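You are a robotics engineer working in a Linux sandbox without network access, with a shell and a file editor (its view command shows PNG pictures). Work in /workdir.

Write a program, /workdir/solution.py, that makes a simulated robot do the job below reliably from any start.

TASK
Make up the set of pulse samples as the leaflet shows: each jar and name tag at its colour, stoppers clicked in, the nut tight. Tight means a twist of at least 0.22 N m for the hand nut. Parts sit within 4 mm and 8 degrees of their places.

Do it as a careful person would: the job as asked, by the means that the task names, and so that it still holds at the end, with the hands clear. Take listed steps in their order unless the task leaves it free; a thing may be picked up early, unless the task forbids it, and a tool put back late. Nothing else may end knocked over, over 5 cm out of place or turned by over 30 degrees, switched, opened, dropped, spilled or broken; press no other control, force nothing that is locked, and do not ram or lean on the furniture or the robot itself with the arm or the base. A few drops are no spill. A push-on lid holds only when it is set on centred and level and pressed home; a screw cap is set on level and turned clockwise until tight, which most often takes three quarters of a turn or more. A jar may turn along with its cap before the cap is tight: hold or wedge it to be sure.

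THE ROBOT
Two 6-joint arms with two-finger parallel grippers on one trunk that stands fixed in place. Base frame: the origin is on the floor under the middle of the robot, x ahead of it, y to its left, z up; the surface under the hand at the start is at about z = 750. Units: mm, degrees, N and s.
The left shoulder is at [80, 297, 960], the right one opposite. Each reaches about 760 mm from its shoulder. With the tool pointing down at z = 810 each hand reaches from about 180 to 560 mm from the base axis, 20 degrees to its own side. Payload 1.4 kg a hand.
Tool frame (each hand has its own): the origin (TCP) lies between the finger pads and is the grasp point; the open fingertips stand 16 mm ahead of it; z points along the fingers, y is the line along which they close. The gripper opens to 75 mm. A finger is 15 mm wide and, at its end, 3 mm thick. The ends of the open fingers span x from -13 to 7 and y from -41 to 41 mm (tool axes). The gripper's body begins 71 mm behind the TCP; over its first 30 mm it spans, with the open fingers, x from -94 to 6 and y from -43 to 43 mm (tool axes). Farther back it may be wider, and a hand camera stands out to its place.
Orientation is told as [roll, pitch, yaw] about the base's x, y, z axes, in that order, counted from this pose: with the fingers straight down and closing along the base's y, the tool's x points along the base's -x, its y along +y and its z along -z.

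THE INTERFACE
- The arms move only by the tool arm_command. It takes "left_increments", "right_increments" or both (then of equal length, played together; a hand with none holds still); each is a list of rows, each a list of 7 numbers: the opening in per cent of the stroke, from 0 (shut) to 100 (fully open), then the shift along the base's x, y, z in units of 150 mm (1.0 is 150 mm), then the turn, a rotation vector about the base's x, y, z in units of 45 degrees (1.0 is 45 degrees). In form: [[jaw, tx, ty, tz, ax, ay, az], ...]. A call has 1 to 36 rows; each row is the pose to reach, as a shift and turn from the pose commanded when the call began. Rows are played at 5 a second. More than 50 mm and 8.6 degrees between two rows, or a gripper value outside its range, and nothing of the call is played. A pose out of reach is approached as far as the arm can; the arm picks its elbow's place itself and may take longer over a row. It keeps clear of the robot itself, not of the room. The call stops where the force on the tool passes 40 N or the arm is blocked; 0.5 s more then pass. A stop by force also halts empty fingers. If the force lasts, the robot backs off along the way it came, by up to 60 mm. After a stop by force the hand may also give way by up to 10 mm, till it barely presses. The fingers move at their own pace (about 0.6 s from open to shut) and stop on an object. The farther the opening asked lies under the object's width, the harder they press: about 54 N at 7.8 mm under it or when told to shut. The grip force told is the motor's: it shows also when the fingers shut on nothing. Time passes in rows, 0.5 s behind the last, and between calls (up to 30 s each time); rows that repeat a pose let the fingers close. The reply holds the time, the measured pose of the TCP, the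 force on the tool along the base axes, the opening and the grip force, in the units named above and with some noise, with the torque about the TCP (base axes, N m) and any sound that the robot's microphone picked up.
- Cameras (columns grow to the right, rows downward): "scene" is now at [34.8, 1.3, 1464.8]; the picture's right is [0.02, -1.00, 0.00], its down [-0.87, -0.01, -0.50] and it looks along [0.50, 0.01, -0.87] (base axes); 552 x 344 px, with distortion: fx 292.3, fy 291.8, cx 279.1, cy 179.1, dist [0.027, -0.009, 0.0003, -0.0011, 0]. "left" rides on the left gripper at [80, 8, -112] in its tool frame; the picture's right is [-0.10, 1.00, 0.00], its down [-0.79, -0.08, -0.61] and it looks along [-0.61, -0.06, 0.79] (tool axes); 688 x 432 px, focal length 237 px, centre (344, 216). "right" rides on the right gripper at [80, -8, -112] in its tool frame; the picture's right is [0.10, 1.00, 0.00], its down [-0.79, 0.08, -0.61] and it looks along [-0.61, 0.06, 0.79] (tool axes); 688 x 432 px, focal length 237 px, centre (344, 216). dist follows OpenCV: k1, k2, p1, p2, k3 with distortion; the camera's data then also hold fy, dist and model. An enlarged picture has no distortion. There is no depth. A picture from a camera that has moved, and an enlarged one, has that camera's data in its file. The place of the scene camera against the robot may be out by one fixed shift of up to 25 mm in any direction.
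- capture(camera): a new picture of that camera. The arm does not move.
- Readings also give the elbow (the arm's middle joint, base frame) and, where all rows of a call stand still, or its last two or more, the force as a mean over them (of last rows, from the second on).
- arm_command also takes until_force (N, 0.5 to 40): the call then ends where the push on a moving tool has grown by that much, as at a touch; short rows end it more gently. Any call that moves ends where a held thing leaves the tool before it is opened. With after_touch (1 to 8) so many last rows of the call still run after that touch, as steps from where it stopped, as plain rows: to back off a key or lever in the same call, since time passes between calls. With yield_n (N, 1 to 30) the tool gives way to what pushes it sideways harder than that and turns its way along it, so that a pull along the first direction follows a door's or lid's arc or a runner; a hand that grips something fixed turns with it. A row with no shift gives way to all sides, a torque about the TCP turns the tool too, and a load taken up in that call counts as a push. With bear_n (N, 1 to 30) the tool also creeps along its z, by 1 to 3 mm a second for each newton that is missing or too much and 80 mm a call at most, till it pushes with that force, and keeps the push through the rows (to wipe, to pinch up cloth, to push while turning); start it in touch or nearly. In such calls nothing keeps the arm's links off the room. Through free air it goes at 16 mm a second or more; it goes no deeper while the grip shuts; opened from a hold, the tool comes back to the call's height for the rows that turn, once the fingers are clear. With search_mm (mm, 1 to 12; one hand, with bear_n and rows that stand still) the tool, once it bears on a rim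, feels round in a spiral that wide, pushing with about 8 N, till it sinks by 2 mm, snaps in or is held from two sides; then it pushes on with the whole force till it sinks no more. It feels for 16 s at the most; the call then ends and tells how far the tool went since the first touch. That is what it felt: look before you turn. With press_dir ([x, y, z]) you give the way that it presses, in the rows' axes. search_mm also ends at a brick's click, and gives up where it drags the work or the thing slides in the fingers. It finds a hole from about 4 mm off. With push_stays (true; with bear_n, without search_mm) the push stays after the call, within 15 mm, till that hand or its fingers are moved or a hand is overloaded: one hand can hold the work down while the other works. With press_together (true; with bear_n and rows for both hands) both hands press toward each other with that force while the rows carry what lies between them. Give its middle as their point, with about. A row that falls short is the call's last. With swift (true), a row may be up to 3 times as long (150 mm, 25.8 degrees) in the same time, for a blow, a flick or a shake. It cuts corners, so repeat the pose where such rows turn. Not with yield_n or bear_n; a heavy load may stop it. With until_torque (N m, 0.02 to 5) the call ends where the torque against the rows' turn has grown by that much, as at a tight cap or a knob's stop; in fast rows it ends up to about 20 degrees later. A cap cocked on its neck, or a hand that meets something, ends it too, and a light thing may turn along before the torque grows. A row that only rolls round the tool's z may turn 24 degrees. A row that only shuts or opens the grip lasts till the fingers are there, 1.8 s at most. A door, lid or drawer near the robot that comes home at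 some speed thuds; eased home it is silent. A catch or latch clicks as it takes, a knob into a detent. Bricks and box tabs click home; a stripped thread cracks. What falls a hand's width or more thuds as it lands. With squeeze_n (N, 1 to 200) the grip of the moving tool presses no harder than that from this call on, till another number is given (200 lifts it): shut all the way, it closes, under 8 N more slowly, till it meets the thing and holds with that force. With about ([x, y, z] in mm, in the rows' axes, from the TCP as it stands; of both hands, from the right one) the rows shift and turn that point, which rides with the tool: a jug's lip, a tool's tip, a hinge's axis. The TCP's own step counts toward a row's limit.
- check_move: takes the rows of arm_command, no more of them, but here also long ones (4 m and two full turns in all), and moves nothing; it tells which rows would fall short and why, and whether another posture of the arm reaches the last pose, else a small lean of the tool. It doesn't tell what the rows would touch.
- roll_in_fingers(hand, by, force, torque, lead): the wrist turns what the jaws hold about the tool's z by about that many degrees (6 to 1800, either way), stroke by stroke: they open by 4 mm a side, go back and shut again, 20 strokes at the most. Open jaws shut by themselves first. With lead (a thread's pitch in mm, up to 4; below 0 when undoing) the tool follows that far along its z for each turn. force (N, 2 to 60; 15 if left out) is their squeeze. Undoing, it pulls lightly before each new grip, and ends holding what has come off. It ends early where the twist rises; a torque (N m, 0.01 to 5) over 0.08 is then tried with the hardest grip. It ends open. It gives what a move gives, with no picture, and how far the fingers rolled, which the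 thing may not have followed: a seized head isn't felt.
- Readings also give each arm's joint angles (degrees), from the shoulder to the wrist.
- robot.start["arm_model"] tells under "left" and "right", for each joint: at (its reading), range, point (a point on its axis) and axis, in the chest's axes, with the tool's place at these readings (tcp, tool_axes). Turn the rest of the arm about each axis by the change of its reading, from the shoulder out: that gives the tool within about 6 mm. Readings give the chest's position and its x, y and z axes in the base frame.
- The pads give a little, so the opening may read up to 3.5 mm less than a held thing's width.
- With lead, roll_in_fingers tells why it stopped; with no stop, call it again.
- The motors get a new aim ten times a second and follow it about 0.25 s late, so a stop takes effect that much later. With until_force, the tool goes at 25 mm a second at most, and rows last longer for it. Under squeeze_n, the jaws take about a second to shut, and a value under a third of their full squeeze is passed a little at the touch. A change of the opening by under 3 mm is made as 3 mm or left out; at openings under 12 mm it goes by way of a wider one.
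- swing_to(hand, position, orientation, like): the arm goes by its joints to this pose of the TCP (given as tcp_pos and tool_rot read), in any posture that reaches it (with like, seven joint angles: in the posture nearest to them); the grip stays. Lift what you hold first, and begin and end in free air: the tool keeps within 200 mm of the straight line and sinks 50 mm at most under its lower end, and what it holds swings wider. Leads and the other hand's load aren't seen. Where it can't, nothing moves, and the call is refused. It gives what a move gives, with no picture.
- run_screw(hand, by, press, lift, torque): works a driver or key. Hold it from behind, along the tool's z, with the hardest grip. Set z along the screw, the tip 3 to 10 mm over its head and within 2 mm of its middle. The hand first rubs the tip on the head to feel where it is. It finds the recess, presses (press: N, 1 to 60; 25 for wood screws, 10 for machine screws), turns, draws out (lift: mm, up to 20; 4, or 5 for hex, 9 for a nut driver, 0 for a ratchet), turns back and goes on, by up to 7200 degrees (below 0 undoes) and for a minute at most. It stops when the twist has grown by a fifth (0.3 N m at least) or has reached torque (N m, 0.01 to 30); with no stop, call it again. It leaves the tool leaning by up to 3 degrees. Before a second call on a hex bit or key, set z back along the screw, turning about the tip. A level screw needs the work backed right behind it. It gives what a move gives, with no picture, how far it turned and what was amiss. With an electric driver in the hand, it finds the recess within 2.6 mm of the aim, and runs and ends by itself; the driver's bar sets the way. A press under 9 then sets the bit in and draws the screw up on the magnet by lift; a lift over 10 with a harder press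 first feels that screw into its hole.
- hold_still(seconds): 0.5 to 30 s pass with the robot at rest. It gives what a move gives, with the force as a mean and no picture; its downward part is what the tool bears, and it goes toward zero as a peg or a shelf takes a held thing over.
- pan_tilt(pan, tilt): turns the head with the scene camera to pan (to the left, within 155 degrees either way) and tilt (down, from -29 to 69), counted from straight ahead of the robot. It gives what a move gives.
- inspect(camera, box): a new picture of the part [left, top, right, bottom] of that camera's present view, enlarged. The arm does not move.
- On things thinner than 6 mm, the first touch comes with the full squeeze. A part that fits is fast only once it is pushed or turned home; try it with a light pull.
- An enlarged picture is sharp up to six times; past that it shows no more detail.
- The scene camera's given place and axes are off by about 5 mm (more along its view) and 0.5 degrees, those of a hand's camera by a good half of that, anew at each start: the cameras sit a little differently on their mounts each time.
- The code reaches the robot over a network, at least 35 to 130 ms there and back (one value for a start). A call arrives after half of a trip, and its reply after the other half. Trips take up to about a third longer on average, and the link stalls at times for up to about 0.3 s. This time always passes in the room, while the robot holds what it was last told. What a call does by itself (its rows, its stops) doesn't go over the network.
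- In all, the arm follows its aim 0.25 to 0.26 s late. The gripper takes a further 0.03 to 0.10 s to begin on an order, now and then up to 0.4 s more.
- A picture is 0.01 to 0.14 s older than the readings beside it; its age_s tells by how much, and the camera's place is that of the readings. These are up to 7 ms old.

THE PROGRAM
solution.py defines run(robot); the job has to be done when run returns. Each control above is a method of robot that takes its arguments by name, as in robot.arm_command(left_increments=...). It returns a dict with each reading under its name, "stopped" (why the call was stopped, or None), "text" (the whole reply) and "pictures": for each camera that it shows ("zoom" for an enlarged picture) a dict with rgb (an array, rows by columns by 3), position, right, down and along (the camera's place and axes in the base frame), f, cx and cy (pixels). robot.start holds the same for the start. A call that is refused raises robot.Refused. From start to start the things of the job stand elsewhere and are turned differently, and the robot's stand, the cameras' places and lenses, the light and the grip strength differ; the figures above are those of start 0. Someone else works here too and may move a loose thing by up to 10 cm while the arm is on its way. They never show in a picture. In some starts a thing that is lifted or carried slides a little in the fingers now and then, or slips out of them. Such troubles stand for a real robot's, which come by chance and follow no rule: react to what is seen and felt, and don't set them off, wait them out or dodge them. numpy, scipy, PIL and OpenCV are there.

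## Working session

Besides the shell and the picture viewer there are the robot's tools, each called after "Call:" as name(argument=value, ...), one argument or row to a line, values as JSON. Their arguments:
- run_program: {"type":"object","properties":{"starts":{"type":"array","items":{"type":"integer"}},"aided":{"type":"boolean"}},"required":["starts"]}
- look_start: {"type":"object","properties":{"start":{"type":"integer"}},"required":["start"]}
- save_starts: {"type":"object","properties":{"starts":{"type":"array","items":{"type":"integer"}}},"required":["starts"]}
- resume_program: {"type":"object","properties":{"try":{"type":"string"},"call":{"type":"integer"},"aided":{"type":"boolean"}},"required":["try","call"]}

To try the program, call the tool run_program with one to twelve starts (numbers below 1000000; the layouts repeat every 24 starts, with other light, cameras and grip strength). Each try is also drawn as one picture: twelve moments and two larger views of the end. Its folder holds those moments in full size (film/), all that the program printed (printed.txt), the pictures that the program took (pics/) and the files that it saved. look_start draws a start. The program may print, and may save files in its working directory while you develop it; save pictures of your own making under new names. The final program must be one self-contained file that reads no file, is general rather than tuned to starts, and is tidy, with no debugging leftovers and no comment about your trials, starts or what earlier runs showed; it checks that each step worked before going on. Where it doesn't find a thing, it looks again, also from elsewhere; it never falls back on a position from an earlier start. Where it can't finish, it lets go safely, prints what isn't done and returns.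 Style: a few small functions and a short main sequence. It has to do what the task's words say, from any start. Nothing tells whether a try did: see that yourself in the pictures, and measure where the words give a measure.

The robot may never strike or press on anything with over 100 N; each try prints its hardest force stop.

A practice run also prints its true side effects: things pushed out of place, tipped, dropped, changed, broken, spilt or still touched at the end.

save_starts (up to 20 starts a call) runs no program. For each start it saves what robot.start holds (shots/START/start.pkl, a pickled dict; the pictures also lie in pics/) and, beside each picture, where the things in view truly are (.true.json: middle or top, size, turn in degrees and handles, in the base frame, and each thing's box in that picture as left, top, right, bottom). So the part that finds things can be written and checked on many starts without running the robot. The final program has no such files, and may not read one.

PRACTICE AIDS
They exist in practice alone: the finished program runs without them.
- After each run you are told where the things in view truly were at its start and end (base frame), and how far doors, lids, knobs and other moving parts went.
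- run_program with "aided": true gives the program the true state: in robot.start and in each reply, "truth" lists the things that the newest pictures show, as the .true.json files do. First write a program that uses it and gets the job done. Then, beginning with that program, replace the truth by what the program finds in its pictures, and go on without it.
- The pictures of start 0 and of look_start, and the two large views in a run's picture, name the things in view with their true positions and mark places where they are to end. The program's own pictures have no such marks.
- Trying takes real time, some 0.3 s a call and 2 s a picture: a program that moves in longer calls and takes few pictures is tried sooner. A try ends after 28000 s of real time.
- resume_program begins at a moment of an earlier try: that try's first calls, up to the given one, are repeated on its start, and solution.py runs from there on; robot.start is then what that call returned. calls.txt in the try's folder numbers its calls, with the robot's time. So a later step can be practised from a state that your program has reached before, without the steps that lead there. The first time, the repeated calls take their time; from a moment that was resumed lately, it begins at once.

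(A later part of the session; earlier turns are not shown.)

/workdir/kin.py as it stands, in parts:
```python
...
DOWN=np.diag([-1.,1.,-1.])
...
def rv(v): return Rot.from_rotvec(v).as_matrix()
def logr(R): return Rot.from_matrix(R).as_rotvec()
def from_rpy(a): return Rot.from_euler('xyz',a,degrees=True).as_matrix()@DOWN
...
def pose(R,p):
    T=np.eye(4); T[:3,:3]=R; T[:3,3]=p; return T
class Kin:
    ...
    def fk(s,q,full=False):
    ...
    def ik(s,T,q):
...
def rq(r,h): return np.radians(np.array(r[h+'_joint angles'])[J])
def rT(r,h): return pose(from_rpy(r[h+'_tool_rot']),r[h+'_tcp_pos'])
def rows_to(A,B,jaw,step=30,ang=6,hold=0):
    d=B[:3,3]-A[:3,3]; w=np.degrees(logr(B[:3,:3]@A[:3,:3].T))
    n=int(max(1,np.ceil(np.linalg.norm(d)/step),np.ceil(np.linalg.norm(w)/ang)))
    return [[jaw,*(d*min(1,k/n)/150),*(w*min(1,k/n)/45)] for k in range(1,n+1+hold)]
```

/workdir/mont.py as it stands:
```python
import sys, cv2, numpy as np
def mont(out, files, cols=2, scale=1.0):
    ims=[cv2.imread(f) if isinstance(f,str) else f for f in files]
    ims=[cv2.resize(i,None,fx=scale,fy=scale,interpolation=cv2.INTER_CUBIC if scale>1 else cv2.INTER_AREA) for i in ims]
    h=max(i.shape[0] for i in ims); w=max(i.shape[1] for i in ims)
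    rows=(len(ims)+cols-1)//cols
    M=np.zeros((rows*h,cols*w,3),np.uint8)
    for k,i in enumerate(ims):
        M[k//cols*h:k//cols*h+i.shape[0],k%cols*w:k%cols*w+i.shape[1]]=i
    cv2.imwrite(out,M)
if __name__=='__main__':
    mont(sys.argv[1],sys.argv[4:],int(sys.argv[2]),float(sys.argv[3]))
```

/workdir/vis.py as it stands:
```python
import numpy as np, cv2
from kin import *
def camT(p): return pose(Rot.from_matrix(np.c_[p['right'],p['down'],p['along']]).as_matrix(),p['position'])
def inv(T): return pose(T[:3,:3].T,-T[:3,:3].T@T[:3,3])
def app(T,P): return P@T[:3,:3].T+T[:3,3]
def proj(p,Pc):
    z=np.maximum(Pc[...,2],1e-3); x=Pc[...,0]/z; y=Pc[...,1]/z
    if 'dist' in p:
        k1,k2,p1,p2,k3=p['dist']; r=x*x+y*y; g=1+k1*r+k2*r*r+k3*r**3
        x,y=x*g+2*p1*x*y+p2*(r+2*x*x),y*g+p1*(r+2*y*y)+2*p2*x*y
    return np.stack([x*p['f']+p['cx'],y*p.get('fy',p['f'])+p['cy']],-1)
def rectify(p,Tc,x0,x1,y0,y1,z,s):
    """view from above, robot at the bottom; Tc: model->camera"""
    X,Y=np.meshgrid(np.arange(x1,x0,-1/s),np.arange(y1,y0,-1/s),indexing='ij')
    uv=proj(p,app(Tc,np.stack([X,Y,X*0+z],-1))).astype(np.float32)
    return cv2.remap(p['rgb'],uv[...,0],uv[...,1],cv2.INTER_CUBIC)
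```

View /workdir/tmp/a.png

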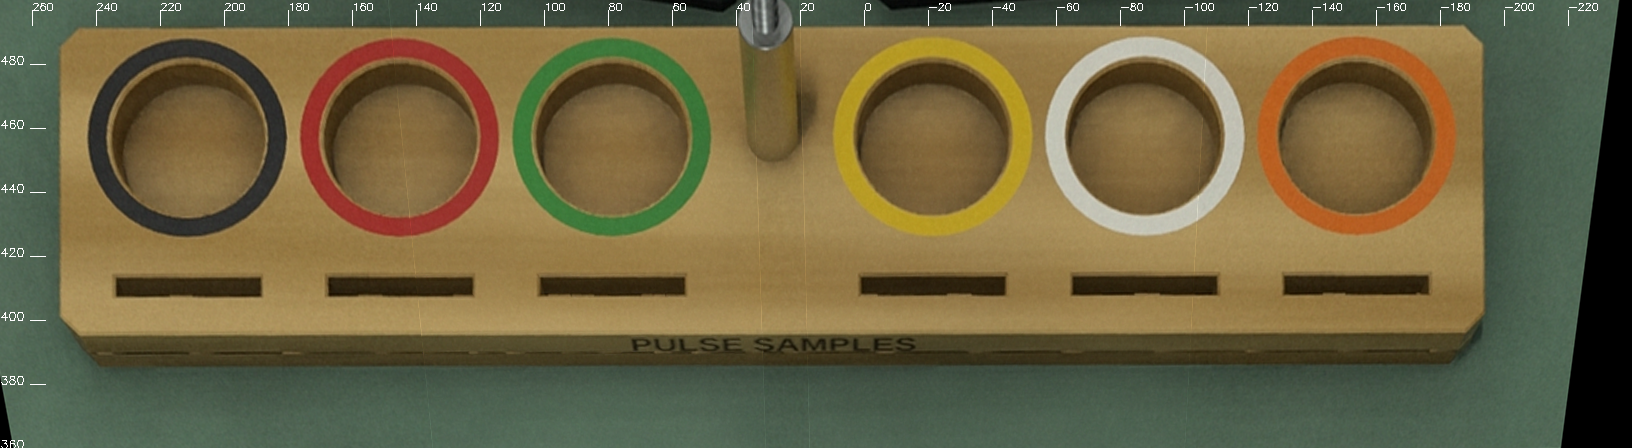

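```bash
cd /workdir; cat >> vis.py <<'EOF'
YS=np.array([182,116,50,-50,-116,-182.])
NAMES=['black','red','green','yellow','white','orange']
COL=dict(black=(52,53,55),red=(158,48,48),green=(58,135,62),yellow=(185,155,35),white=(195,195,185),orange=(190,95,35),wood=(165,130,72),mat=(80,110,90),slot=(55,38,15))
def lcol(c): return np.log(np.array(COL[c] if isinstance(c,str) else c,float)+12)
def circle(c,r,n,a0=0,a1=360):
    a=np.radians(a0+(a1-a0)*(np.arange(n)+.5)/n); u=np.c_[np.cos(a),np.sin(a),0*a]
    return np.array(c)+r*u,u,np.c_[-u[:,1],u[:,0],0*a]
def line(a,b,out,n):
    a=np.array(a,float);b=np.array(b,float); t=(np.arange(n)+.5)/n
    return a+t[:,None]*(b-a),np.tile(out,(n,1)).astype(float),np.tile((b-a)/np.linalg.norm(b-a),(n,1))
def model(parts):
    """parts: ((P,out,tan),inside,outside,tag)"""
    return dict(P=np.vstack([g[0] for g,*_ in parts]),N=np.vstack([g[1] for g,*_ in parts]),T=np.vstack([g[2] for g,*_ in parts]),
      D=np.vstack([np.tile(lcol(o)-lcol(i),(len(g[0]),1)) for g,i,o,_ in parts]),tag=np.concatenate([[t]*len(g[0]) for g,_,_,t in parts]))
def tray_model(ro=30.75,ri=25,sx=-46.3,sw=3.25,sl=22.8,xb=34,xf=-61,yl=221):
    parts=[]
    for y,c in zip(YS,NAMES):
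        parts+=[(circle((0,y,0),ro,48),c,'wood','ro'),(circle((0,y,0),ri,24),'wood',c,'ri')]
        for s in (1,-1):
            parts+=[(line((sx+s*sw,y-20,0),(sx+s*sw,y+20,0),(s,0,0),10),'slot','wood','sx%d'%s),(line((sx-2,y+s*sl,0),(sx+2,y+s*sl,0),(0,s,0),3),'slot','wood','sl')]
    parts+=[(line((xb,-212,0),(xb,212,0),(1,0,0),60),'wood','mat','xb'),(line((xf,-212,0),(xf,212,0),(-1,0,0),60),'wood',(100,80,38),'xf')]
    for s in (1,-1): parts+=[(line((-52,s*yl,0),(26,s*yl,0),(0,s,0),16),'wood','mat','yl')]
    return model(parts)
def prep(p):
    if 'log' not in p: p['log']=cv2.GaussianBlur(np.log(p['rgb'].astype(np.float32)+12),(0,0),.6)
    return p['log']
def frames(p,Tc,M):
    Pc=app(Tc,M['P']); uv=proj(p,Pc)
    t=proj(p,Pc+.1*M['T']@Tc[:3,:3].T)-uv; o=proj(p,Pc+.1*M['N']@Tc[:3,:3].T)-uv
    n=np.c_[t[:,1],-t[:,0]]; n/=np.linalg.norm(n,axis=1)[:,None]+1e-12
    n*=np.sign((n*o).sum(1))[:,None]
    h,w=p['rgb'].shape[:2]
    ok=(Pc[:,2]>20)&(uv[:,0]>3)&(uv[:,0]<w-4)&(uv[:,1]>3)&(uv[:,1]<h-4)
    return uv,n,ok
def samp(img,xy):
    xy=xy.astype(np.float32); return cv2.remap(img,xy[...,0],xy[...,1],cv2.INTER_LINEAR,borderMode=cv2.BORDER_REPLICATE)
def match(g,D):
    d=np.linalg.norm(D,axis=-1,keepdims=True); a=(g*D/d).sum(-1); b=np.sqrt(np.maximum((g*g).sum(-1)-a*a,0))
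    return (a-1.0*b)/d[...,0]
def search(p,uv,n,D,reach):
    t=np.arange(-reach-2,reach+2.1,.5); L=samp(prep(p),uv[:,None]+t[None,:,None]*n[:,None])
    s=match(L[:,6:]-L[:,:-6],D[:,None]); tt=t[3:-3]
    k=np.argmax(np.minimum(s,1.2)*(1-.3*(tt/reach)**2),1); i=np.arange(len(k)); sc=s[i,k]
    g=(np.diff(np.exp(L),axis=1)*(D/np.linalg.norm(D,axis=1)[:,None])[:,None]).sum(-1); tg=t[:-1]+.25
    w=np.maximum(g,0)**2*(np.abs(tg-tt[k][:,None])<1.6)
    return (w*tg).sum(1)/(w.sum(1)+1e-9),sc
def twist(x): return pose(rv(x[3:]),x[:3])
def fit(p,Tc,M,reaches=(8,5,3,2,2),prior=None):
    T0=Tc.copy()
    for reach in reaches:
        uv,n,ok=frames(p,Tc,M); off,sc=search(p,uv,n,M['D'],reach); ok&=sc>.25
        tgt=(uv+off[:,None]*n)[ok]; nn=n[ok]; P=M['P'][ok]
        for it in range(4):
            Pc=app(Tc,P); u=proj(p,Pc); r=((tgt-u)*nn).sum(1)
            a=np.c_[nn*p['f'],-((u-[p['cx'],p['cy']])*nn).sum(1)]/Pc[:,2:]
            A=np.c_[a,np.cross(Pc,a)]; w=1/(1+(r/(reach*.25))**2)**2
            H=A.T@(A*w[:,None]); b=A.T@(r*w)
            if prior is not None:
                E=Tc@inv(T0); H=H+np.diag(prior); b=b-prior*np.r_[E[:3,3],logr(E[:3,:3])]
            Tc=twist(np.linalg.solve(H+1e-6*np.eye(6),b))@Tc
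    return Tc,dict(ok=ok,r=r,w=w,H=H,tgt=tgt,n=nn)
def coarse(p,Tc,M,span=7,step=.7):
    uv,n,ok=frames(p,Tc,M); L=cv2.GaussianBlur(prep(p),(0,0),1.)
    Pc=app(Tc,M['P'][ok])[::2]; n=n[ok][::2]; D=M['D'][ok][::2]
    best=(-1,None)
    g=np.radians(np.arange(-span,span+.01,step)); 
    for c in np.radians(np.arange(-6,6.1,1.5)):
        Rs=Rot.from_rotvec([(a,b,c) for a in g for b in g]).as_matrix()
        u=proj(p,np.einsum('kij,nj->kni',Rs,Pc))
        s=np.clip(match(samp(L,u+2*n)-samp(L,u-2*n),D[None]),0,.6).mean(1); k=s.argmax()
        if s[k]>best[0]: best=(s[k],Rs[k])
    return pose(best[1],[0,0,0])@Tc,best[0]
def draw(p,Tc,M,res=None,s=2):
    im=cv2.resize(p['rgb'][:,:,::-1],None,fx=s,fy=s,interpolation=cv2.INTER_CUBIC)
    uv,n,ok=frames(p,Tc,M); good=np.zeros(len(uv),bool)
    if res is not None: good[np.where(res['ok'])[0][res['w']>.3]]=True
    for u,o,g in zip(uv,ok,good):
        if o: cv2.circle(im,tuple(int(v*16) for v in (u+.5)*s-.5),16,(255,255,0) if g else (255,0,255),-1,cv2.LINE_AA,4)
    return im
EOF
cat > tmp/t1.py <<'EOF'
import pickle,time,sys; sys.path.insert(0,'.')
from vis import *
from mont import mont
np.set_printoptions(precision=2,suppress=True,linewidth=200)
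log,pics,st=pickle.load(open('runs/006_start0/log.pkl','rb'))
M=tray_model(); W=pose(np.eye(3),[457,29,768])
out=[];ims=[]
for h,C,r,p in log:
    t=time.time()
    T0=inv(camT(p))@W; T1,s=coarse(p,T0,M); T,res=fit(p,T1,M,(8,6,4,3,2,2))
    cam=W@inv(T); c0=camT(p)
    print(h,'%.2f'%s,(res['w']>.3).sum(),'rms %.2f'%np.sqrt((res['r']**2*res['w']).sum()/res['w'].sum()),cam[:3,3]-c0[:3,3],np.degrees(logr(cam[:3,:3]@c0[:3,:3].T)),'%.2fs'%(time.time()-t))
    out.append((T,res)); ims.append(draw(p,T,M,res))
pickle.dump(out,open('tmp/fits.pkl','wb'))
mont('tmp/a.png',[ims[k] for k in (0,4,26,27)],2,.6)
EOF
python3 tmp/t1.py
```

```text
left 0.30 513 rms 0.23 [-0.15  2.88  3.19] [-1.93  3.71 -0.29] 0.30s
left 0.32 490 rms 0.19 [1.53 4.86 3.33] [-1.64  3.91  1.01] 0.24s
left 0.31 543 rms 0.19 [7.12 6.07 4.56] [0.36 4.32 1.13] 0.23s
left 0.31 507 rms 0.21 [4.82 4.48 1.92] [-1.64  4.23  1.11] 0.25s
left 0.33 457 rms 0.22 [5.49 9.28 1.76] [0.57 4.4  0.07] 0.19s
left 0.27 460 rms 0.20 [7.93 2.26 6.51] [-0.28  4.16  1.37] 0.30s
left 0.33 502 rms 0.21 [4.45 6.02 3.96] [0.03 4.25 0.5 ] 0.22s
left 0.30 517 rms 0.19 [0.59 3.35 1.69] [-0.99  4.13 -0.11] 0.28s
left 0.35 554 rms 0.20 [ 7.82 10.39  4.56] [0.75 4.13 0.1 ] 0.24s
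left 0.33 506 rms 0.20 [9.13 9.23 4.91] [0.67 4.22 0.33] 0.26s
left 0.31 479 rms 0.20 [-0.2   4.96  0.36] [-0.56  4.06 -0.47] 0.25s
left 0.27 415 rms 0.21 [8.45 5.86 9.71] [-2.53  3.59  0.97] 0.22s
left 0.33 515 rms 0.20 [4.3  6.17 7.14] [-1.03  4.2   0.46] 0.24s
left 0.30 538 rms 0.20 [6.36 4.93 7.68] [-1.6   3.99  0.93] 0.26s
left 0.33 517 rms 0.20 [8.68 8.92 5.65] [-0.14  4.43  0.82] 0.22s
left 0.35 497 rms 0.21 [4.91 3.39 6.68] [-1.97  3.92  1.01] 0.24s
left 0.24 360 rms 0.22 [6.5  6.58 4.35] [0.4  4.42 1.19] 0.19s
left 0.27 327 rms 0.23 [1.19 5.24 3.59] [-1.69  4.01 -0.23] 0.15s
left 0.27 469 rms 0.21 [3.47 7.54 4.05] [-1.08  4.22  1.03] 0.22s
left 0.30 525 rms 0.22 [2.19 4.8  6.36] [-1.87  3.71 -0.01] 0.28s
left 0.31 308 rms 0.23 [ 3.81  9.05 -1.33] [-0.68  4.45 -0.07] 0.16s
left 0.32 489 rms 0.21 [3.58 8.55 1.51] [ 0.43  4.27 -0.09] 0.24s
left 0.34 527 rms 0.21 [4.22 3.7  5.14] [-1.19  4.16  0.81] 0.26s
left 0.30 525 rms 0.19 [ 5.87  2.29 10.24] [-2.38  3.7   0.84] 0.24s
right 0.22 258 rms 0.23 [-3.46  0.75  1.27] [ 0.64 -2.38  2.86] 0.26s
right 0.28 407 rms 0.23 [-14.04  -0.02  -2.19] [-0.65 -3.13  2.91] 0.21s
right 0.32 301 rms 0.20 [-2.4  -1.42 -4.8 ] [ 0.51 -3.14  2.47] 0.17s
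right 0.25 497 rms 0.19 [-10.1   -1.7   -2.36] [-0.08 -2.96  3.35] 0.26s
right 0.30 356 rms 0.18 [-2.96  1.41 -0.61] [ 1.25 -2.69  2.79] 0.21s
right 0.29 525 rms 0.18 [-5.13 -0.93 -1.51] [ 0.28 -2.36  3.33] 0.27s
right 0.27 440 rms 0.18 [-7.55 -3.35 -0.49] [-1.22 -3.4   2.84] 0.27s
right 0.31 511 rms 0.17 [-9.77 -1.72 -4.2 ] [ 1.04 -3.88  2.63] 0.26s
right 0.24 490 rms 0.19 [-9.96  0.01 -0.26] [ 0.1  -2.54  2.91] 0.27s
right 0.28 382 rms 0.21 [-5.77 -1.36 -3.31] [ 1.2  -3.5   2.49] 0.25s
right 0.30 499 rms 0.19 [-5.59  0.42  2.44] [-0.66 -2.07  2.87] 0.25s
right 0.28 501 rms 0.19 [-8.04 -0.87 -0.93] [ 0.25 -2.54  2.82] 0.25s
right 0.37 371 rms 0.17 [-6.33  2.47  0.5 ] [ 0.44 -2.25  2.46] 0.18s
right 0.31 358 rms 0.23 [-13.25   1.07  -0.82] [-0.14 -2.28  3.34] 0.18s
right 0.31 504 rms 0.19 [-8.05 -0.03  0.46] [-0.1  -2.47  2.35] 0.27s
right 0.36 322 rms 0.18 [-4.72 -0.74 -0.26] [-0.03 -3.27  2.13] 0.14s
right 0.27 481 rms 0.19 [-7.24 -0.32  0.75] [ 0.09 -2.64  2.45] 0.25s
right 0.32 466 rms 0.22 [-10.11  -0.47  -4.09] [ 0.55 -2.26  3.41] 0.20s
right 0.29 445 rms 0.20 [-4.97 -2.29 -1.18] [-0.46 -3.8   2.69] 0.25s
right 0.38 469 rms 0.20 [-13.97  -1.66  -4.76] [ 0.53 -3.76  3.59] 0.20s
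right 0.34 145 rms 0.24 [-14.83  -0.55  -4.78] [-1.03 -3.28  3.05] 0.08s
right 0.32 520 rms 0.17 [-7.13 -2.07 -2.95] [ 0.19 -3.32  2.67] 0.26s
right 0.31 372 rms 0.19 [-5.87 -1.51 -0.11] [-0.14 -3.54  2.13] 0.19s
right 0.39 365 rms 0.18 [-5.76  5.47 -2.38] [ 1.5  -1.5   2.97] 0.18s
```

```bash
cd /workdir; cat > tmp/t2.py <<'EOF'
import pickle,time,sys; sys.path.insert(0,'.')
from vis import *
from scipy.optimize import least_squares
np.set_printoptions(precision=2,suppress=True,linewidth=200)
log,pics,st=pickle.load(open('runs/006_start0/log.pkl','rb'))
fits=pickle.load(open('tmp/fits.pkl','rb'))
W0=pose(np.eye(3),[457,29,768])
K={h:Kin(st,h) for h in ('left','right')}
D=[]
prev={}
for (h,C,r,p),(T,res) in zip(log,fits):
    X=inv(rT(r,h))@camT(p)
    if h not in prev: X0=X; print(h,X)
    q,_=K[h].ik(camT(p)@inv(X0),rq(r,h)); qc,_=K[h].ik(C,q)
    Tt,Jm,A,P=K[h].fk(q,True)
    # gravity torque proxies
    com=[(P[1]+P[2])/2,(P[2]+P[3])/2,P[3],P[5]*.7+Tt[:3,3]*.3]; ms=[1.5,1.0,.8,.8]; first=[1,2,3,5]
    tau=np.array([sum(m*np.cross(c-P[j],[0,0,-9.81e-3])@A[j] for c,m,f in zip(com,ms,first) if f>=j) for j in range(6)])
    D.append(dict(h=h,q=q,X=X0,T=T,H=res['H'],sg=np.sign(q-prev.get(h,q)),tau=tau,lag=qc-q)); prev[h]=q
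def run(use):
    n=6*(2+len(use))
    def pred(x,d):
        a=x[6:6+n] if d['h']=='left' else x[6+n:]
        dq=a[:6].copy()
        for i,u in enumerate(use):
            f={'tau':d['tau'],'sg':d['sg'],'sgtau':np.tanh(d['tau']/.05),'q':d['q']-K[d['h']].q0,'sin':np.sin(d['q']),'cos':np.cos(d['q'])}[u]
            dq+=a[12+6*i:18+6*i]*f
        return K[d['h']].fk(d['q']+np.radians(dq))@d['X']@pose(rv(np.radians(a[9:12])),a[6:9]), W0@pose(rv(np.radians(x[3:6])),x[:3])
    def res(x,raw=False):
        o=[]
        for d in D:
            c,W=pred(x,d); m=W@inv(d['T']); e=np.r_[m[:3,3]-c[:3,3],np.degrees(logr(m[:3,:3]@c[:3,:3].T))]
            o.append(e if raw else e/np.array([1,1,1,.25,.25,.25]))
        if raw: return np.array(o)
        pr=np.r_[[20,20,20,.2,.2,5],np.tile(np.r_[[3]*6,[3]*3,[.4]*3,[2]*(n-12)],2)]
        return np.r_[np.ravel(o),x/pr]
    x=least_squares(res,np.zeros(6+2*n),loss='soft_l1').x
    e=res(x,True); print(use,'rms',e[:24].std(0),e[24:].std(0)); print(' W',x[:6]); print(x[6:].reshape(-1,6))
    return e
for use in ([],['sg'],['tau'],['tau','sg'],['tau','sg','sgtau'],['tau','sg','q']): e=run(use)
EOF
python3 tmp/t2.py
```

```text
left [[  -0.1    -0.79   -0.61   80.04]
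 [   1.     -0.08   -0.06    7.51]
 [  -0.     -0.61    0.79 -111.05]
 [   0.      0.      0.      1.  ]]
right [[   0.1    -0.79   -0.61   79.76]
 [   1.      0.08    0.06   -7.36]
 [   0.     -0.61    0.79 -112.22]
 [   0.      0.      0.      1.  ]]
[] rms [0.71 0.76 0.67 0.15 0.11 0.18] [0.84 0.66 1.27 0.15 0.24 0.26]
 W [ 0.8  13.09 -1.34 -0.11  0.06  2.23]
[[-3.39  0.7   0.42  2.43 -3.36  0.24]
 [-1.56  2.82 -1.54 -0.47  0.05  0.11]
 [ 2.23  0.65 -0.09 -2.97  0.62 -3.22]
 [-0.28  1.47 -5.54 -0.12  0.08  0.03]]
['sg'] rms [0.62 0.37 0.66 0.13 0.11 0.06] [0.55 0.45 1.28 0.13 0.23 0.08]
 W [ 1.32 13.85 -1.81 -0.05  0.15  2.23]
[[-3.48  0.87  0.38  2.3  -3.39  0.17]
 [-1.2   3.26 -1.98 -0.37  0.07  0.11]
 [-0.14 -0.09 -0.09 -0.05 -0.1  -0.1 ]
 [ 2.22  0.72 -0.27 -2.84  0.54 -3.22]
 [-0.1   1.21 -4.6  -0.09  0.11  0.04]
 [-0.18  0.01 -0.01 -0.08 -0.09 -0.09]]
['tau'] rms [0.62 0.74 0.65 0.1  0.1  0.18] [0.88 0.58 1.18 0.14 0.2  0.25]
 W [ 0.14 12.79 -0.59 -0.1   0.11  2.21]
[[-3.35  0.28 -1.4   2.55 -3.35  0.28]
 [-1.7   2.64 -1.33 -0.32  0.04  0.1 ]
 [-0.    0.03  0.33  0.13  1.03  0.84]
 [ 2.24 -0.12  1.62 -2.87  0.61 -3.19]
 [-0.19  0.59 -4.82  0.01  0.08  0.02]
 [ 0.    0.05 -0.34  0.9   1.35  0.92]]
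['tau', 'sg'] rms [0.54 0.34 0.59 0.08 0.1  0.06] [0.58 0.45 1.18 0.13 0.2  0.07]
 W [ 0.92 13.52 -1.56 -0.05  0.17  2.22]
[[-3.43  0.38 -1.62  2.39 -3.36  0.21]
 [-1.34  3.   -1.45 -0.26  0.05  0.1 ]
 [-0.    0.04  0.37  0.06  0.87  0.47]
 [-0.14 -0.11 -0.06 -0.03 -0.07 -0.1 ]
 [ 2.21 -0.07  0.24 -2.87  0.53 -3.21]
 [-0.13  0.56 -3.99  0.03  0.09  0.03]
 [-0.    0.06 -0.09  0.65  1.25  0.11]
 [-0.18 -0.06 -0.01 -0.05 -0.04 -0.09]]
['tau', 'sg', 'sgtau'] rms [0.52 0.33 0.53 0.07 0.11 0.05] [0.63 0.46 1.15 0.13 0.18 0.07]
 W [ 0.9  13.33 -1.85 -0.07  0.19  2.21]
[[-3.43  0.32 -1.09  2.3  -3.43  0.21]
 [-1.32  2.88 -1.31 -0.3   0.09  0.13]
 [-0.    0.03  0.36 -0.2   0.02  0.02]
 [-0.14 -0.09 -0.02  0.01 -0.07 -0.1 ]
 [ 0.    0.14 -0.47  0.22  0.1   0.07]
 [ 2.2  -0.08 -0.08 -2.88  0.54 -3.22]
 [-0.16  0.49 -3.88  0.02  0.09  0.03]
 [ 0.    0.07 -0.02  0.26  0.88 -0.03]
 [-0.18 -0.08 -0.02 -0.05 -0.03 -0.09]
 [-0.   -0.04 -0.04  0.16  0.05  0.02]]
['tau', 'sg', 'q'] rms [0.49 0.34 0.56 0.08 0.11 0.06] [0.57 0.44 1.1  0.12 0.2  0.06]
 W [ 0.8  13.25 -0.89 -0.08  0.17  2.22]
[[-3.44  0.25 -1.12  2.52 -3.34  0.24]
 [-1.45  3.08 -1.54 -0.31  0.03  0.08]
 [ 0.    0.06  0.26  0.38  0.24  0.27]
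 [-0.14 -0.1  -0.04 -0.03 -0.07 -0.09]
 [ 0.04 -0.17 -0.01  0.21 -0.38 -0.08]
 [ 2.1   0.14 -0.56 -2.79  0.63 -3.15]
 [-0.15  0.33 -3.81 -0.02  0.14  0.06]
 [-0.    0.02  0.03 -0.2   0.5  -0.07]
 [-0.2  -0.05  0.01  0.01 -0.02 -0.08]
 [ 0.12  0.24 -0.15 -0.86 -0.48 -0.09]]
```

```bash
cd /workdir; cat >> tmp/t2.py <<'EOF'
e=run(['tau','sg'])
for d,r in zip(D,e): print(d['h'],np.degrees(d['q']).round(),r, np.sqrt(np.diag(np.linalg.inv(d['H']/.04)))*np.r_[1,1,1,57,57,57])
EOF
python3 tmp/t2.py | tail -48 | cut -c1-150 | awk 'NR%3==0 || NR>24'
```

```text
left [ 51.  34.  69.  71. 104.  20.] [-0.44  0.35 -0.79 -0.   -0.1   0.02] [0.18 0.26 0.07 0.04 0.03 0.01]
left [ 43.  27.  88.  68. 101.  35.] [ 0.23 -0.38 -1.03 -0.19 -0.11  0.02] [0.19 0.27 0.07 0.05 0.03 0.01]
left [46. 18. 95. 39. 87. 52.] [ 0.15  0.2  -0.25  0.1  -0.03  0.01] [0.14 0.23 0.09 0.04 0.02 0.01]
left [ 9. 31. 76. 68. 82. 39.] [ 0.95  0.59  1.14 -0.16  0.13 -0.05] [0.23 0.41 0.17 0.08 0.04 0.01]
left [40. 52. 44. 71. 87. 32.] [-0.66  0.27 -0.05  0.06  0.   -0.  ] [0.1  0.22 0.08 0.05 0.02 0.01]
left [ 22.  22.  90.  44. 102.  26.] [-0.91  0.36 -0.07 -0.16 -0.16 -0.11] [0.09 0.24 0.15 0.06 0.01 0.01]
left [ 36.  30.  87.  34.  97. -17.] [ 1.03  0.13  0.65 -0.01  0.11 -0.01] [0.22 0.2  0.11 0.05 0.04 0.04]
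left [ 11.   5. 109.  59.  86.  28.] [ 0.42  0.02  1.49 -0.03  0.19  0.03] [0.17 0.29 0.19 0.05 0.03 0.01]
right [ 42.  22. 101.  44.  97. -23.] [ 0.21 -1.42  0.39  0.04  0.09 -0.16] [0.26 0.33 0.13 0.06 0.05 0.04]
right [ 31.  19. 108.  23.  92.  61.] [-0.33 -0.19 -0.08  0.11  0.01  0.15] [0.12 0.14 0.06 0.03 0.02 0.01]
right [36. 50. 38. 71. 87. -9.] [ 0.93  0.03 -2.81  0.42 -0.01 -0.06] [0.38 0.32 0.2  0.07 0.05 0.06]
right [ 24.  16. 110.  43.  89.  29.] [-0.37  0.57  0.18 -0.06  0.02  0.01] [0.12 0.2  0.13 0.04 0.02 0.01]
right [50. 29. 78. 61. 88. -8.] [ 0.04 -0.37  1.25 -0.05  0.12  0.02] [0.24 0.37 0.1  0.05 0.04 0.05]
right [26. 37. 65. 71. 97. -6.] [ 0.26 -0.21  0.24  0.    0.08 -0.07] [0.23 0.28 0.13 0.06 0.04 0.03]
right [ 15. -13. 130.  38.  86.  13.] [ 0.54  0.69 -0.09 -0.08  0.02 -0.08] [0.21 0.35 0.27 0.05 0.04 0.02]
right [42. 21. 94. 49. 75. 47.] [-0.22  0.3  -0.06 -0.03  0.02 -0.03] [0.19 0.28 0.07 0.04 0.03 0.02]
right [ 41.   8. 119.  31.  99.  39.] [ 0.63 -0.32  0.39 -0.02  0.13  0.03] [0.17 0.22 0.08 0.04 0.03 0.01]
right [44. 27. 92. 45. 75. 21.] [-0.08 -0.2   1.2  -0.04  0.16 -0.04] [0.18 0.24 0.07 0.04 0.03 0.03]
right [ 28.  21.  97.  37. 106. -22.] [ 0.52 -0.27 -0.35 -0.01  0.04  0.11] [0.22 0.17 0.12 0.04 0.04 0.03]
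right [ 44.  17. 108.  37.  97.  39.] [ 0.54 -0.11  0.92 -0.2   0.19  0.01] [0.16 0.22 0.06 0.04 0.02 0.01]
right [ 55.  30.  75.  53. 104.   9.] [-0.37  0.86  0.87 -0.14  0.06 -0.06] [0.26 0.3  0.09 0.05 0.04 0.03]
right [ 29.  17. 106.  48. 103.  64.] [ 0.29 -0.27 -0.22 -0.14 -0.05  0.04] [0.14 0.18 0.12 0.04 0.03 0.02]
right [ 45.   7. 116.  28. 103.  34.] [0.65 0.27 0.52 0.   0.22 0.08] [0.15 0.2  0.07 0.04 0.02 0.01]
right [46. 37. 79. 29. 96. -5.] [-0.01 -0.46 -0.93  0.14 -0.25  0.03] [0.17 0.23 0.07 0.05 0.02 0.04]
right [ 47.   8. 117.  25. 101.  23.] [0.13 0.16 0.52 0.15 0.14 0.02] [0.15 0.2  0.07 0.04 0.02 0.02]
right [ 28.  53.  48.  79. 102.  25.] [-0.74  0.1  -0.59 -0.01 -0.26 -0.02] [0.09 0.2  0.09 0.05 0.02 0.01]
right [ 25.  18. 109.  27.  78.  -6.] [-0.36 -0.46  0.03  0.02 -0.16  0.02] [0.1  0.18 0.05 0.04 0.02 0.03]
right [16. 39. 75. 72. 78. 51.] [ 0.13  0.12 -0.49 -0.05 -0.2   0.1 ] [0.13 0.24 0.1  0.05 0.03 0.01]
right [ 14.   6. 118.  32.  97.  57.] [-1.15 -0.4  -4.28  0.26 -0.69  0.08] [0.38 0.34 0.21 0.08 0.08 0.05]
right [ 32.  14. 101.  50.  87.  25.] [ 0.24  0.3  -0.81 -0.11 -0.   -0.01] [0.17 0.28 0.09 0.05 0.02 0.02]
right [39. 22. 96. 30. 87.  6.] [-0.96 -0.03  0.3  -0.06 -0.12 -0.05] [0.16 0.23 0.08 0.04 0.02 0.03]
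right [ 63.  53.  48.  79. 104. -20.] [-1.36  0.04  0.1   0.06 -0.29  0.12] [0.26 0.35 0.16 0.05 0.05 0.04]
```

```bash
cd /workdir
cat > solution.py <<'EOF'
import sys; sys.path.insert(0,'/workdir')
import numpy as np, pickle
from vis import *
np.set_printoptions(precision=2,suppress=True,linewidth=200)
def aim(p,az,tilt,yaw=0):
    return pose(rv([0,0,np.radians(az)])@rv([0,-np.radians(tilt),0])@rv([0,0,np.radians(yaw)])@DOWN,p)
OFF={'left':[-1.2,.87,.38,2.3,-3.39,.17],'right':[0,.72,-.27,-2.84,.54,-3.22]}
def run(robot):
    log=[]; W=pose(np.eye(3),[457,29,768]); M=tray_model()
    views={'left':[([410,240,860],20,25,[(454,320,781)]),([390,250,900],20,0,[(454,320,781),(457,211,768)]),([420,170,830],-10,20,[(457,211,768),(411,211,768),(411,145,768)]),([400,100,850],-25,35,[(457,29,790),(457,29,850),(396,79,760)]),
      ([520,180,850],-10,25,[(557,203,772),(546,138,772),(621,200,774)]),([590,230,850],0,35,[(680,295,757),(621,200,774)]),([560,90,880],-20,25,[(621,18,774),(535,73,772)])],
      'right':[([380,-230,830],0,10,[(404,-270,765)]),([350,-220,820],0,45,[(404,-270,765),(408,-339,765)]),([400,-100,830],20,40,[(457,-87,768),(411,-87,768),(457,29,820)])]}
    for h,sg in (('left',1),('right',-1)):
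        K=Kin(robot.start,h); q=K.q0; off=np.radians(OFF[h]); X=inv(K.T0)@camT(robot.start['pictures'][h])
        C=pose(from_rpy([0,0,0]),[330,200*sg,930])
        r=robot.swing_to(hand=h,position=list(C[:3,3]),orientation=[0,0,0])
        for p,az,tilt,things in views[h]:
            for pp in (np.r_[p[:2],930],p):
                q,e=K.ik(aim(pp,az,tilt),q); B=K.fk(q-off)
                r=robot.arm_command(**{h+'_increments':rows_to(C,B,0,hold=6)}); C=B
            pic=robot.capture(camera=h)['pictures'][h]
            qq,_=K.ik(camT(pic)@inv(X),q); T0=inv(K.fk(qq+off)@X)@W
            T1,s=coarse(pic,T0,M,4); T,res=fit(pic,T1,M,(8,6,4,3,2,2)); pic.pop('log')
            zs=[]
            for t in things:
                u=proj(pic,app(T@inv(W),np.array(t,float))); hw=85
                u=np.clip(u,[hw,hw*.63],[688-hw,432-hw*.63])
                zs.append(robot.inspect(camera=h,box=[int(v) for v in (u[0]-hw,u[1]-hw*.63,u[0]+hw,u[1]+hw*.63)])['pictures']['zoom'])
            log.append((h,pic,T,zs)); print(h,p,e,s,r['stopped'])
            q,e=K.ik(aim(np.r_[p[:2],930],az,tilt),q); B=K.fk(q-off)
            r=robot.arm_command(**{h+'_increments':rows_to(C,B,0)}); C=B
        robot.swing_to(hand=h,position=[200,500*sg,1000],orientation=[0,0,sg*50])
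    # the right gripper, shown to the scene camera and to the left camera
    grip=[]
    for rpy in ([0,0,0],[60,0,0],[0,-60,0],[0,0,90],[0,-30,90]):
        r=robot.swing_to(hand='right',position=[330,-100,1000],orientation=rpy)
        r=robot.arm_command(right_increments=[[60,0,0,0,0,0,0]]*5)
        u=proj(robot.start['pictures']['scene'],app(inv(camT(robot.start['pictures']['scene'])),app(rT(r,'right'),np.array([0,0,-60.]))))
        z=robot.inspect(camera='scene',box=[int(v) for v in (u[0]-110,u[1]-70,u[0]+110,u[1]+70)])['pictures']['zoom']
        grip.append(({k:v for k,v in r.items() if k!='pictures'},z))
    own=[]
    robot.swing_to(hand='right',position=[250,-300,950],orientation=[0,0,0])
    for jaw in (0,50,100):
        r=robot.arm_command(right_increments=[[jaw,0,0,0,0,0,0]]*6)
        own.append((r['right_width'],robot.inspect(camera='right',box=[150,150,540,400])['pictures']['zoom'],robot.inspect(camera='right',box=[258,165,430,273])['pictures']['zoom']))
    pickle.dump((log,grip,own,robot.start),open('log.pkl','wb'))
EOF
```

```text
(no output)
```

Call:
run_program(
  starts=[0],
)

```text
start 0: the program crashed; ended at 41 s after 36 calls; force stops 0; side effects: none; picture: runs/007_start0/film.png
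truly, at the start (base frame, mm): black sample jar middle [562.0, 396.0, 781.0], turned -13.0 degrees; black name tag middle [535.0, 73.0, 772.0], turned -100.0 degrees; red sample jar middle [294.0, 300.0, 781.0], turned 163.0 degrees; red name tag middle [543.0, -168.0, 772.0], turned -86.0 degrees; green sample jar middle [560.0, 317.0, 781.0], turned -130.0 degrees; green name tag middle [546.0, 138.0, 772.0], turned -100.0 degrees; yellow sample jar middle [604.0, 558.0, 781.0], turned 9.0 degrees; yellow name tag middle [557.0, 203.0, 772.0], turned -100.0 degrees; white sample jar middle [454.0, 320.0, 781.0], turned -173.0 degrees; white name tag middle [533.0, -36.0, 772.0], turned -86.0 degrees; orange sample jar middle [395.0, 412.0, 781.0], turned -101.0 degrees; orange name tag middle [538.0, -102.0, 772.0], turned -86.0 degrees; keeper bar middle [621.0, 18.0, 769.0], turned -90.0 degrees; small stopper middle [404.0, -270.0, 765.0], turned 65.0 degrees; small stopper middle [408.0, -339.0, 765.0], turned 80.0 degrees; small stopper middle [481.0, -323.0, 765.0], turned 33.0 degrees
truly, at the end (base frame, mm): black sample jar middle [562.0, 396.0, 781.0], turned -13.0 degrees; black name tag middle [535.0, 73.0, 772.0], turned -100.0 degrees; red sample jar middle [294.0, 300.0, 781.0], turned 163.0 degrees; red name tag middle [543.0, -168.0, 772.0], turned -86.0 degrees; green sample jar middle [560.0, 317.0, 781.0], turned -130.0 degrees; green name tag middle [546.0, 138.0, 772.0], turned -100.0 degrees; yellow name tag middle [557.0, 203.0, 772.0], turned -100.0 degrees; white sample jar middle [454.0, 320.0, 781.0], turned -173.0 degrees; white name tag middle [533.0, -36.0, 772.0], turned -86.0 degrees; orange sample jar middle [395.0, 412.0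, 781.0], turned -101.0 degrees; orange name tag middle [538.0, -102.0, 772.0], turned -86.0 degrees; keeper bar middle [621.0, 18.0, 769.0], turned -90.0 degrees; small stopper middle [404.0, -270.0, 765.0], turned 65.0 degrees; small stopper middle [408.0, -339.0, 765.0], turned 80.0 degrees; small stopper middle [481.0, -323.0, 765.0], turned 33.0 degrees; small stopper middle [490.0, -420.0, 765.0], turned -106.0 degrees
left [410, 240, 860] 6.824882478895233e-05 0.30505166064576444 None
left [390, 250, 900] 1.4193533945017612e-06 0.35614589066834396 None
left [420, 170, 830] 4.1619812416380935e-07 0.28070550521259535 None
left [400, 100, 850] 0.00023495339524970404 0.3145673544287428 None
left [520, 180, 850] 0.0002161951833841158 0.23530048005868473 None
Traceback (most recent call last):
  File "solution.py", line 23, in run
    T1,s=coarse(pic,T0,M,4); T,res=fit(pic,T1,M,(8,6,4,3,2,2)); pic.pop('log')
         ~~~~~~^^^^^^^^^^^^
  File "/workdir/vis.py", line 86, in coarse
    s=np.clip(match(samp(L,u+2*n)-samp(L,u-2*n),D[None]),0,.6).mean(1); k=s.argmax()
                    ~~~~^^^^^^^^^
  File "/workdir/vis.py", line 52, in samp
    xy=xy.astype(np.float32); return cv2.remap(img,xy[...,0],xy[...,1],cv2.INTER_LINEAR,borderMode=cv2.BORDER_REPLICATE)
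                                     ~~~~~~~~~^^^^^^^^^^^^^^^^^^^^^^^^^^^^^^^^^^^^^^^^^^^^^^^^^^^^^^^^^^^^^^^^^^^^^^^^^^
cv2.error: OpenCV(4.12.0) /io/opencv/modules/imgproc/src/imgwarp.cpp:1703: error: (-215:Assertion failed) !_map1.empty() in function 'remap'
```

```bash
cd /workdir; python3 - <<'EOF'
s=open('solution.py').read()
s=s.replace("T1,s=coarse(pic,T0,M,4); T,res=fit(pic,T1,M,(8,6,4,3,2,2)); pic.pop('log')","T=T0; s=0\n            if frames(pic,T0,M)[2].sum()>200: T1,s=coarse(pic,T0,M,4); T,res=fit(pic,T1,M,(8,6,4,3,2,2)); pic.pop('log')")
open('solution.py','w').write(s)
EOF
```

```text
(no output)
```

Call:
run_program(
  starts=[0],
)

```text
start 0: the program ran to its end; ended at 98 s after 91 calls; force stops 0; side effects: none; picture: runs/008_start0/film.png
truly, at the start (base frame, mm): black sample jar middle [562.0, 396.0, 781.0], turned -13.0 degrees; black name tag middle [535.0, 73.0, 772.0], turned -100.0 degrees; red sample jar middle [294.0, 300.0, 781.0], turned 163.0 degrees; red name tag middle [543.0, -168.0, 772.0], turned -86.0 degrees; green sample jar middle [560.0, 317.0, 781.0], turned -130.0 degrees; green name tag middle [546.0, 138.0, 772.0], turned -100.0 degrees; yellow sample jar middle [604.0, 558.0, 781.0], turned 9.0 degrees; yellow name tag middle [557.0, 203.0, 772.0], turned -100.0 degrees; white sample jar middle [454.0, 320.0, 781.0], turned -173.0 degrees; white name tag middle [533.0, -36.0, 772.0], turned -86.0 degrees; orange sample jar middle [395.0, 412.0, 781.0], turned -101.0 degrees; orange name tag middle [538.0, -102.0, 772.0], turned -86.0 degrees; keeper bar middle [621.0, 18.0, 769.0], turned -90.0 degrees; small stopper middle [404.0, -270.0, 765.0], turned 65.0 degrees; small stopper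 middle [408.0, -339.0, 765.0], turned 80.0 degrees; small stopper middle [481.0, -323.0, 765.0], turned 33.0 degrees
truly, at the end (base frame, mm): black sample jar middle [562.0, 396.0, 781.0], turned -13.0 degrees; black name tag middle [535.0, 73.0, 772.0], turned -100.0 degrees; red sample jar middle [294.0, 300.0, 781.0], turned 163.0 degrees; red name tag middle [543.0, -168.0, 772.0], turned -86.0 degrees; green sample jar middle [560.0, 317.0, 781.0], turned -130.0 degrees; green name tag middle [546.0, 138.0, 772.0], turned -100.0 degrees; yellow sample jar middle [604.0, 558.0, 781.0], turned 9.0 degrees; yellow name tag middle [557.0, 203.0, 772.0], turned -100.0 degrees; white sample jar middle [454.0, 320.0, 781.0], turned -173.0 degrees; white name tag middle [533.0, -36.0, 772.0], turned -86.0 degrees; orange sample jar middle [395.0, 412.0, 781.0], turned -101.0 degrees; orange name tag middle [538.0, -102.0, 772.0], turned -86.0 degrees; keeper bar middle [621.0, 18.0, 769.0], turned -90.0 degrees; small stopper middle [404.0, -270.0, 765.0], turned 65.0 degrees; small stopper middle [408.0, -339.0, 765.0], turned 80.0 degrees; small stopper middle [481.0, -323.0, 765.0], turned 33.0 degrees
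left [410, 240, 860] 6.824882478895233e-05 0.3089005253283012 None
left [390, 250, 900] 1.4193533945017612e-06 0.34798255515289345 None
left [420, 170, 830] 4.1619812416380935e-07 0.2950727079835254 None
left [400, 100, 850] 0.00023495339524970404 0.31980198951548927 None
left [520, 180, 850] 0.0002161951833841158 0.22554332998132862 None
left [590, 230, 850] 0.00029949822032904194 0 None
left [560, 90, 880] 0.0004617818095766779 0 None
right [380, -230, 830] 4.211460731087551e-07 0.24949940576351873 None
right [350, -220, 820] 0.00017729867187199488 0.16337610702821723 None
right [400, -100, 830] 7.04100584074719e-07 0.20680570262046183 None
```

```bash
cd /workdir; cp solution.py tmp/collect2.py; python3 - <<'EOF'
import pickle,cv2,numpy as np
from mont import mont
log,grip,own,st=pickle.load(open('runs/008_start0/log.pkl','rb'))
Z=[z['rgb'][::-1,::-1,::-1] for l in log for z in l[3]]
print([(i,len(l[3])) for i,l in enumerate(log)])
mont('tmp/a.png',[Z[k] for k in (0,3,4,6,7,8,9,12,14,16,17,18)],3,.8)
mont('tmp/b.png',[g[1]['rgb'][:,:,::-1] for g in grip]+[o[1]['rgb'][:,:,::-1] for o in own]+[own[0][2]['rgb'][:,:,::-1]],3,.8)
EOF
```

```text
[(0, 1), (1, 2), (2, 3), (3, 3), (4, 3), (5, 2), (6, 2), (7, 1), (8, 2), (9, 3)]
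```

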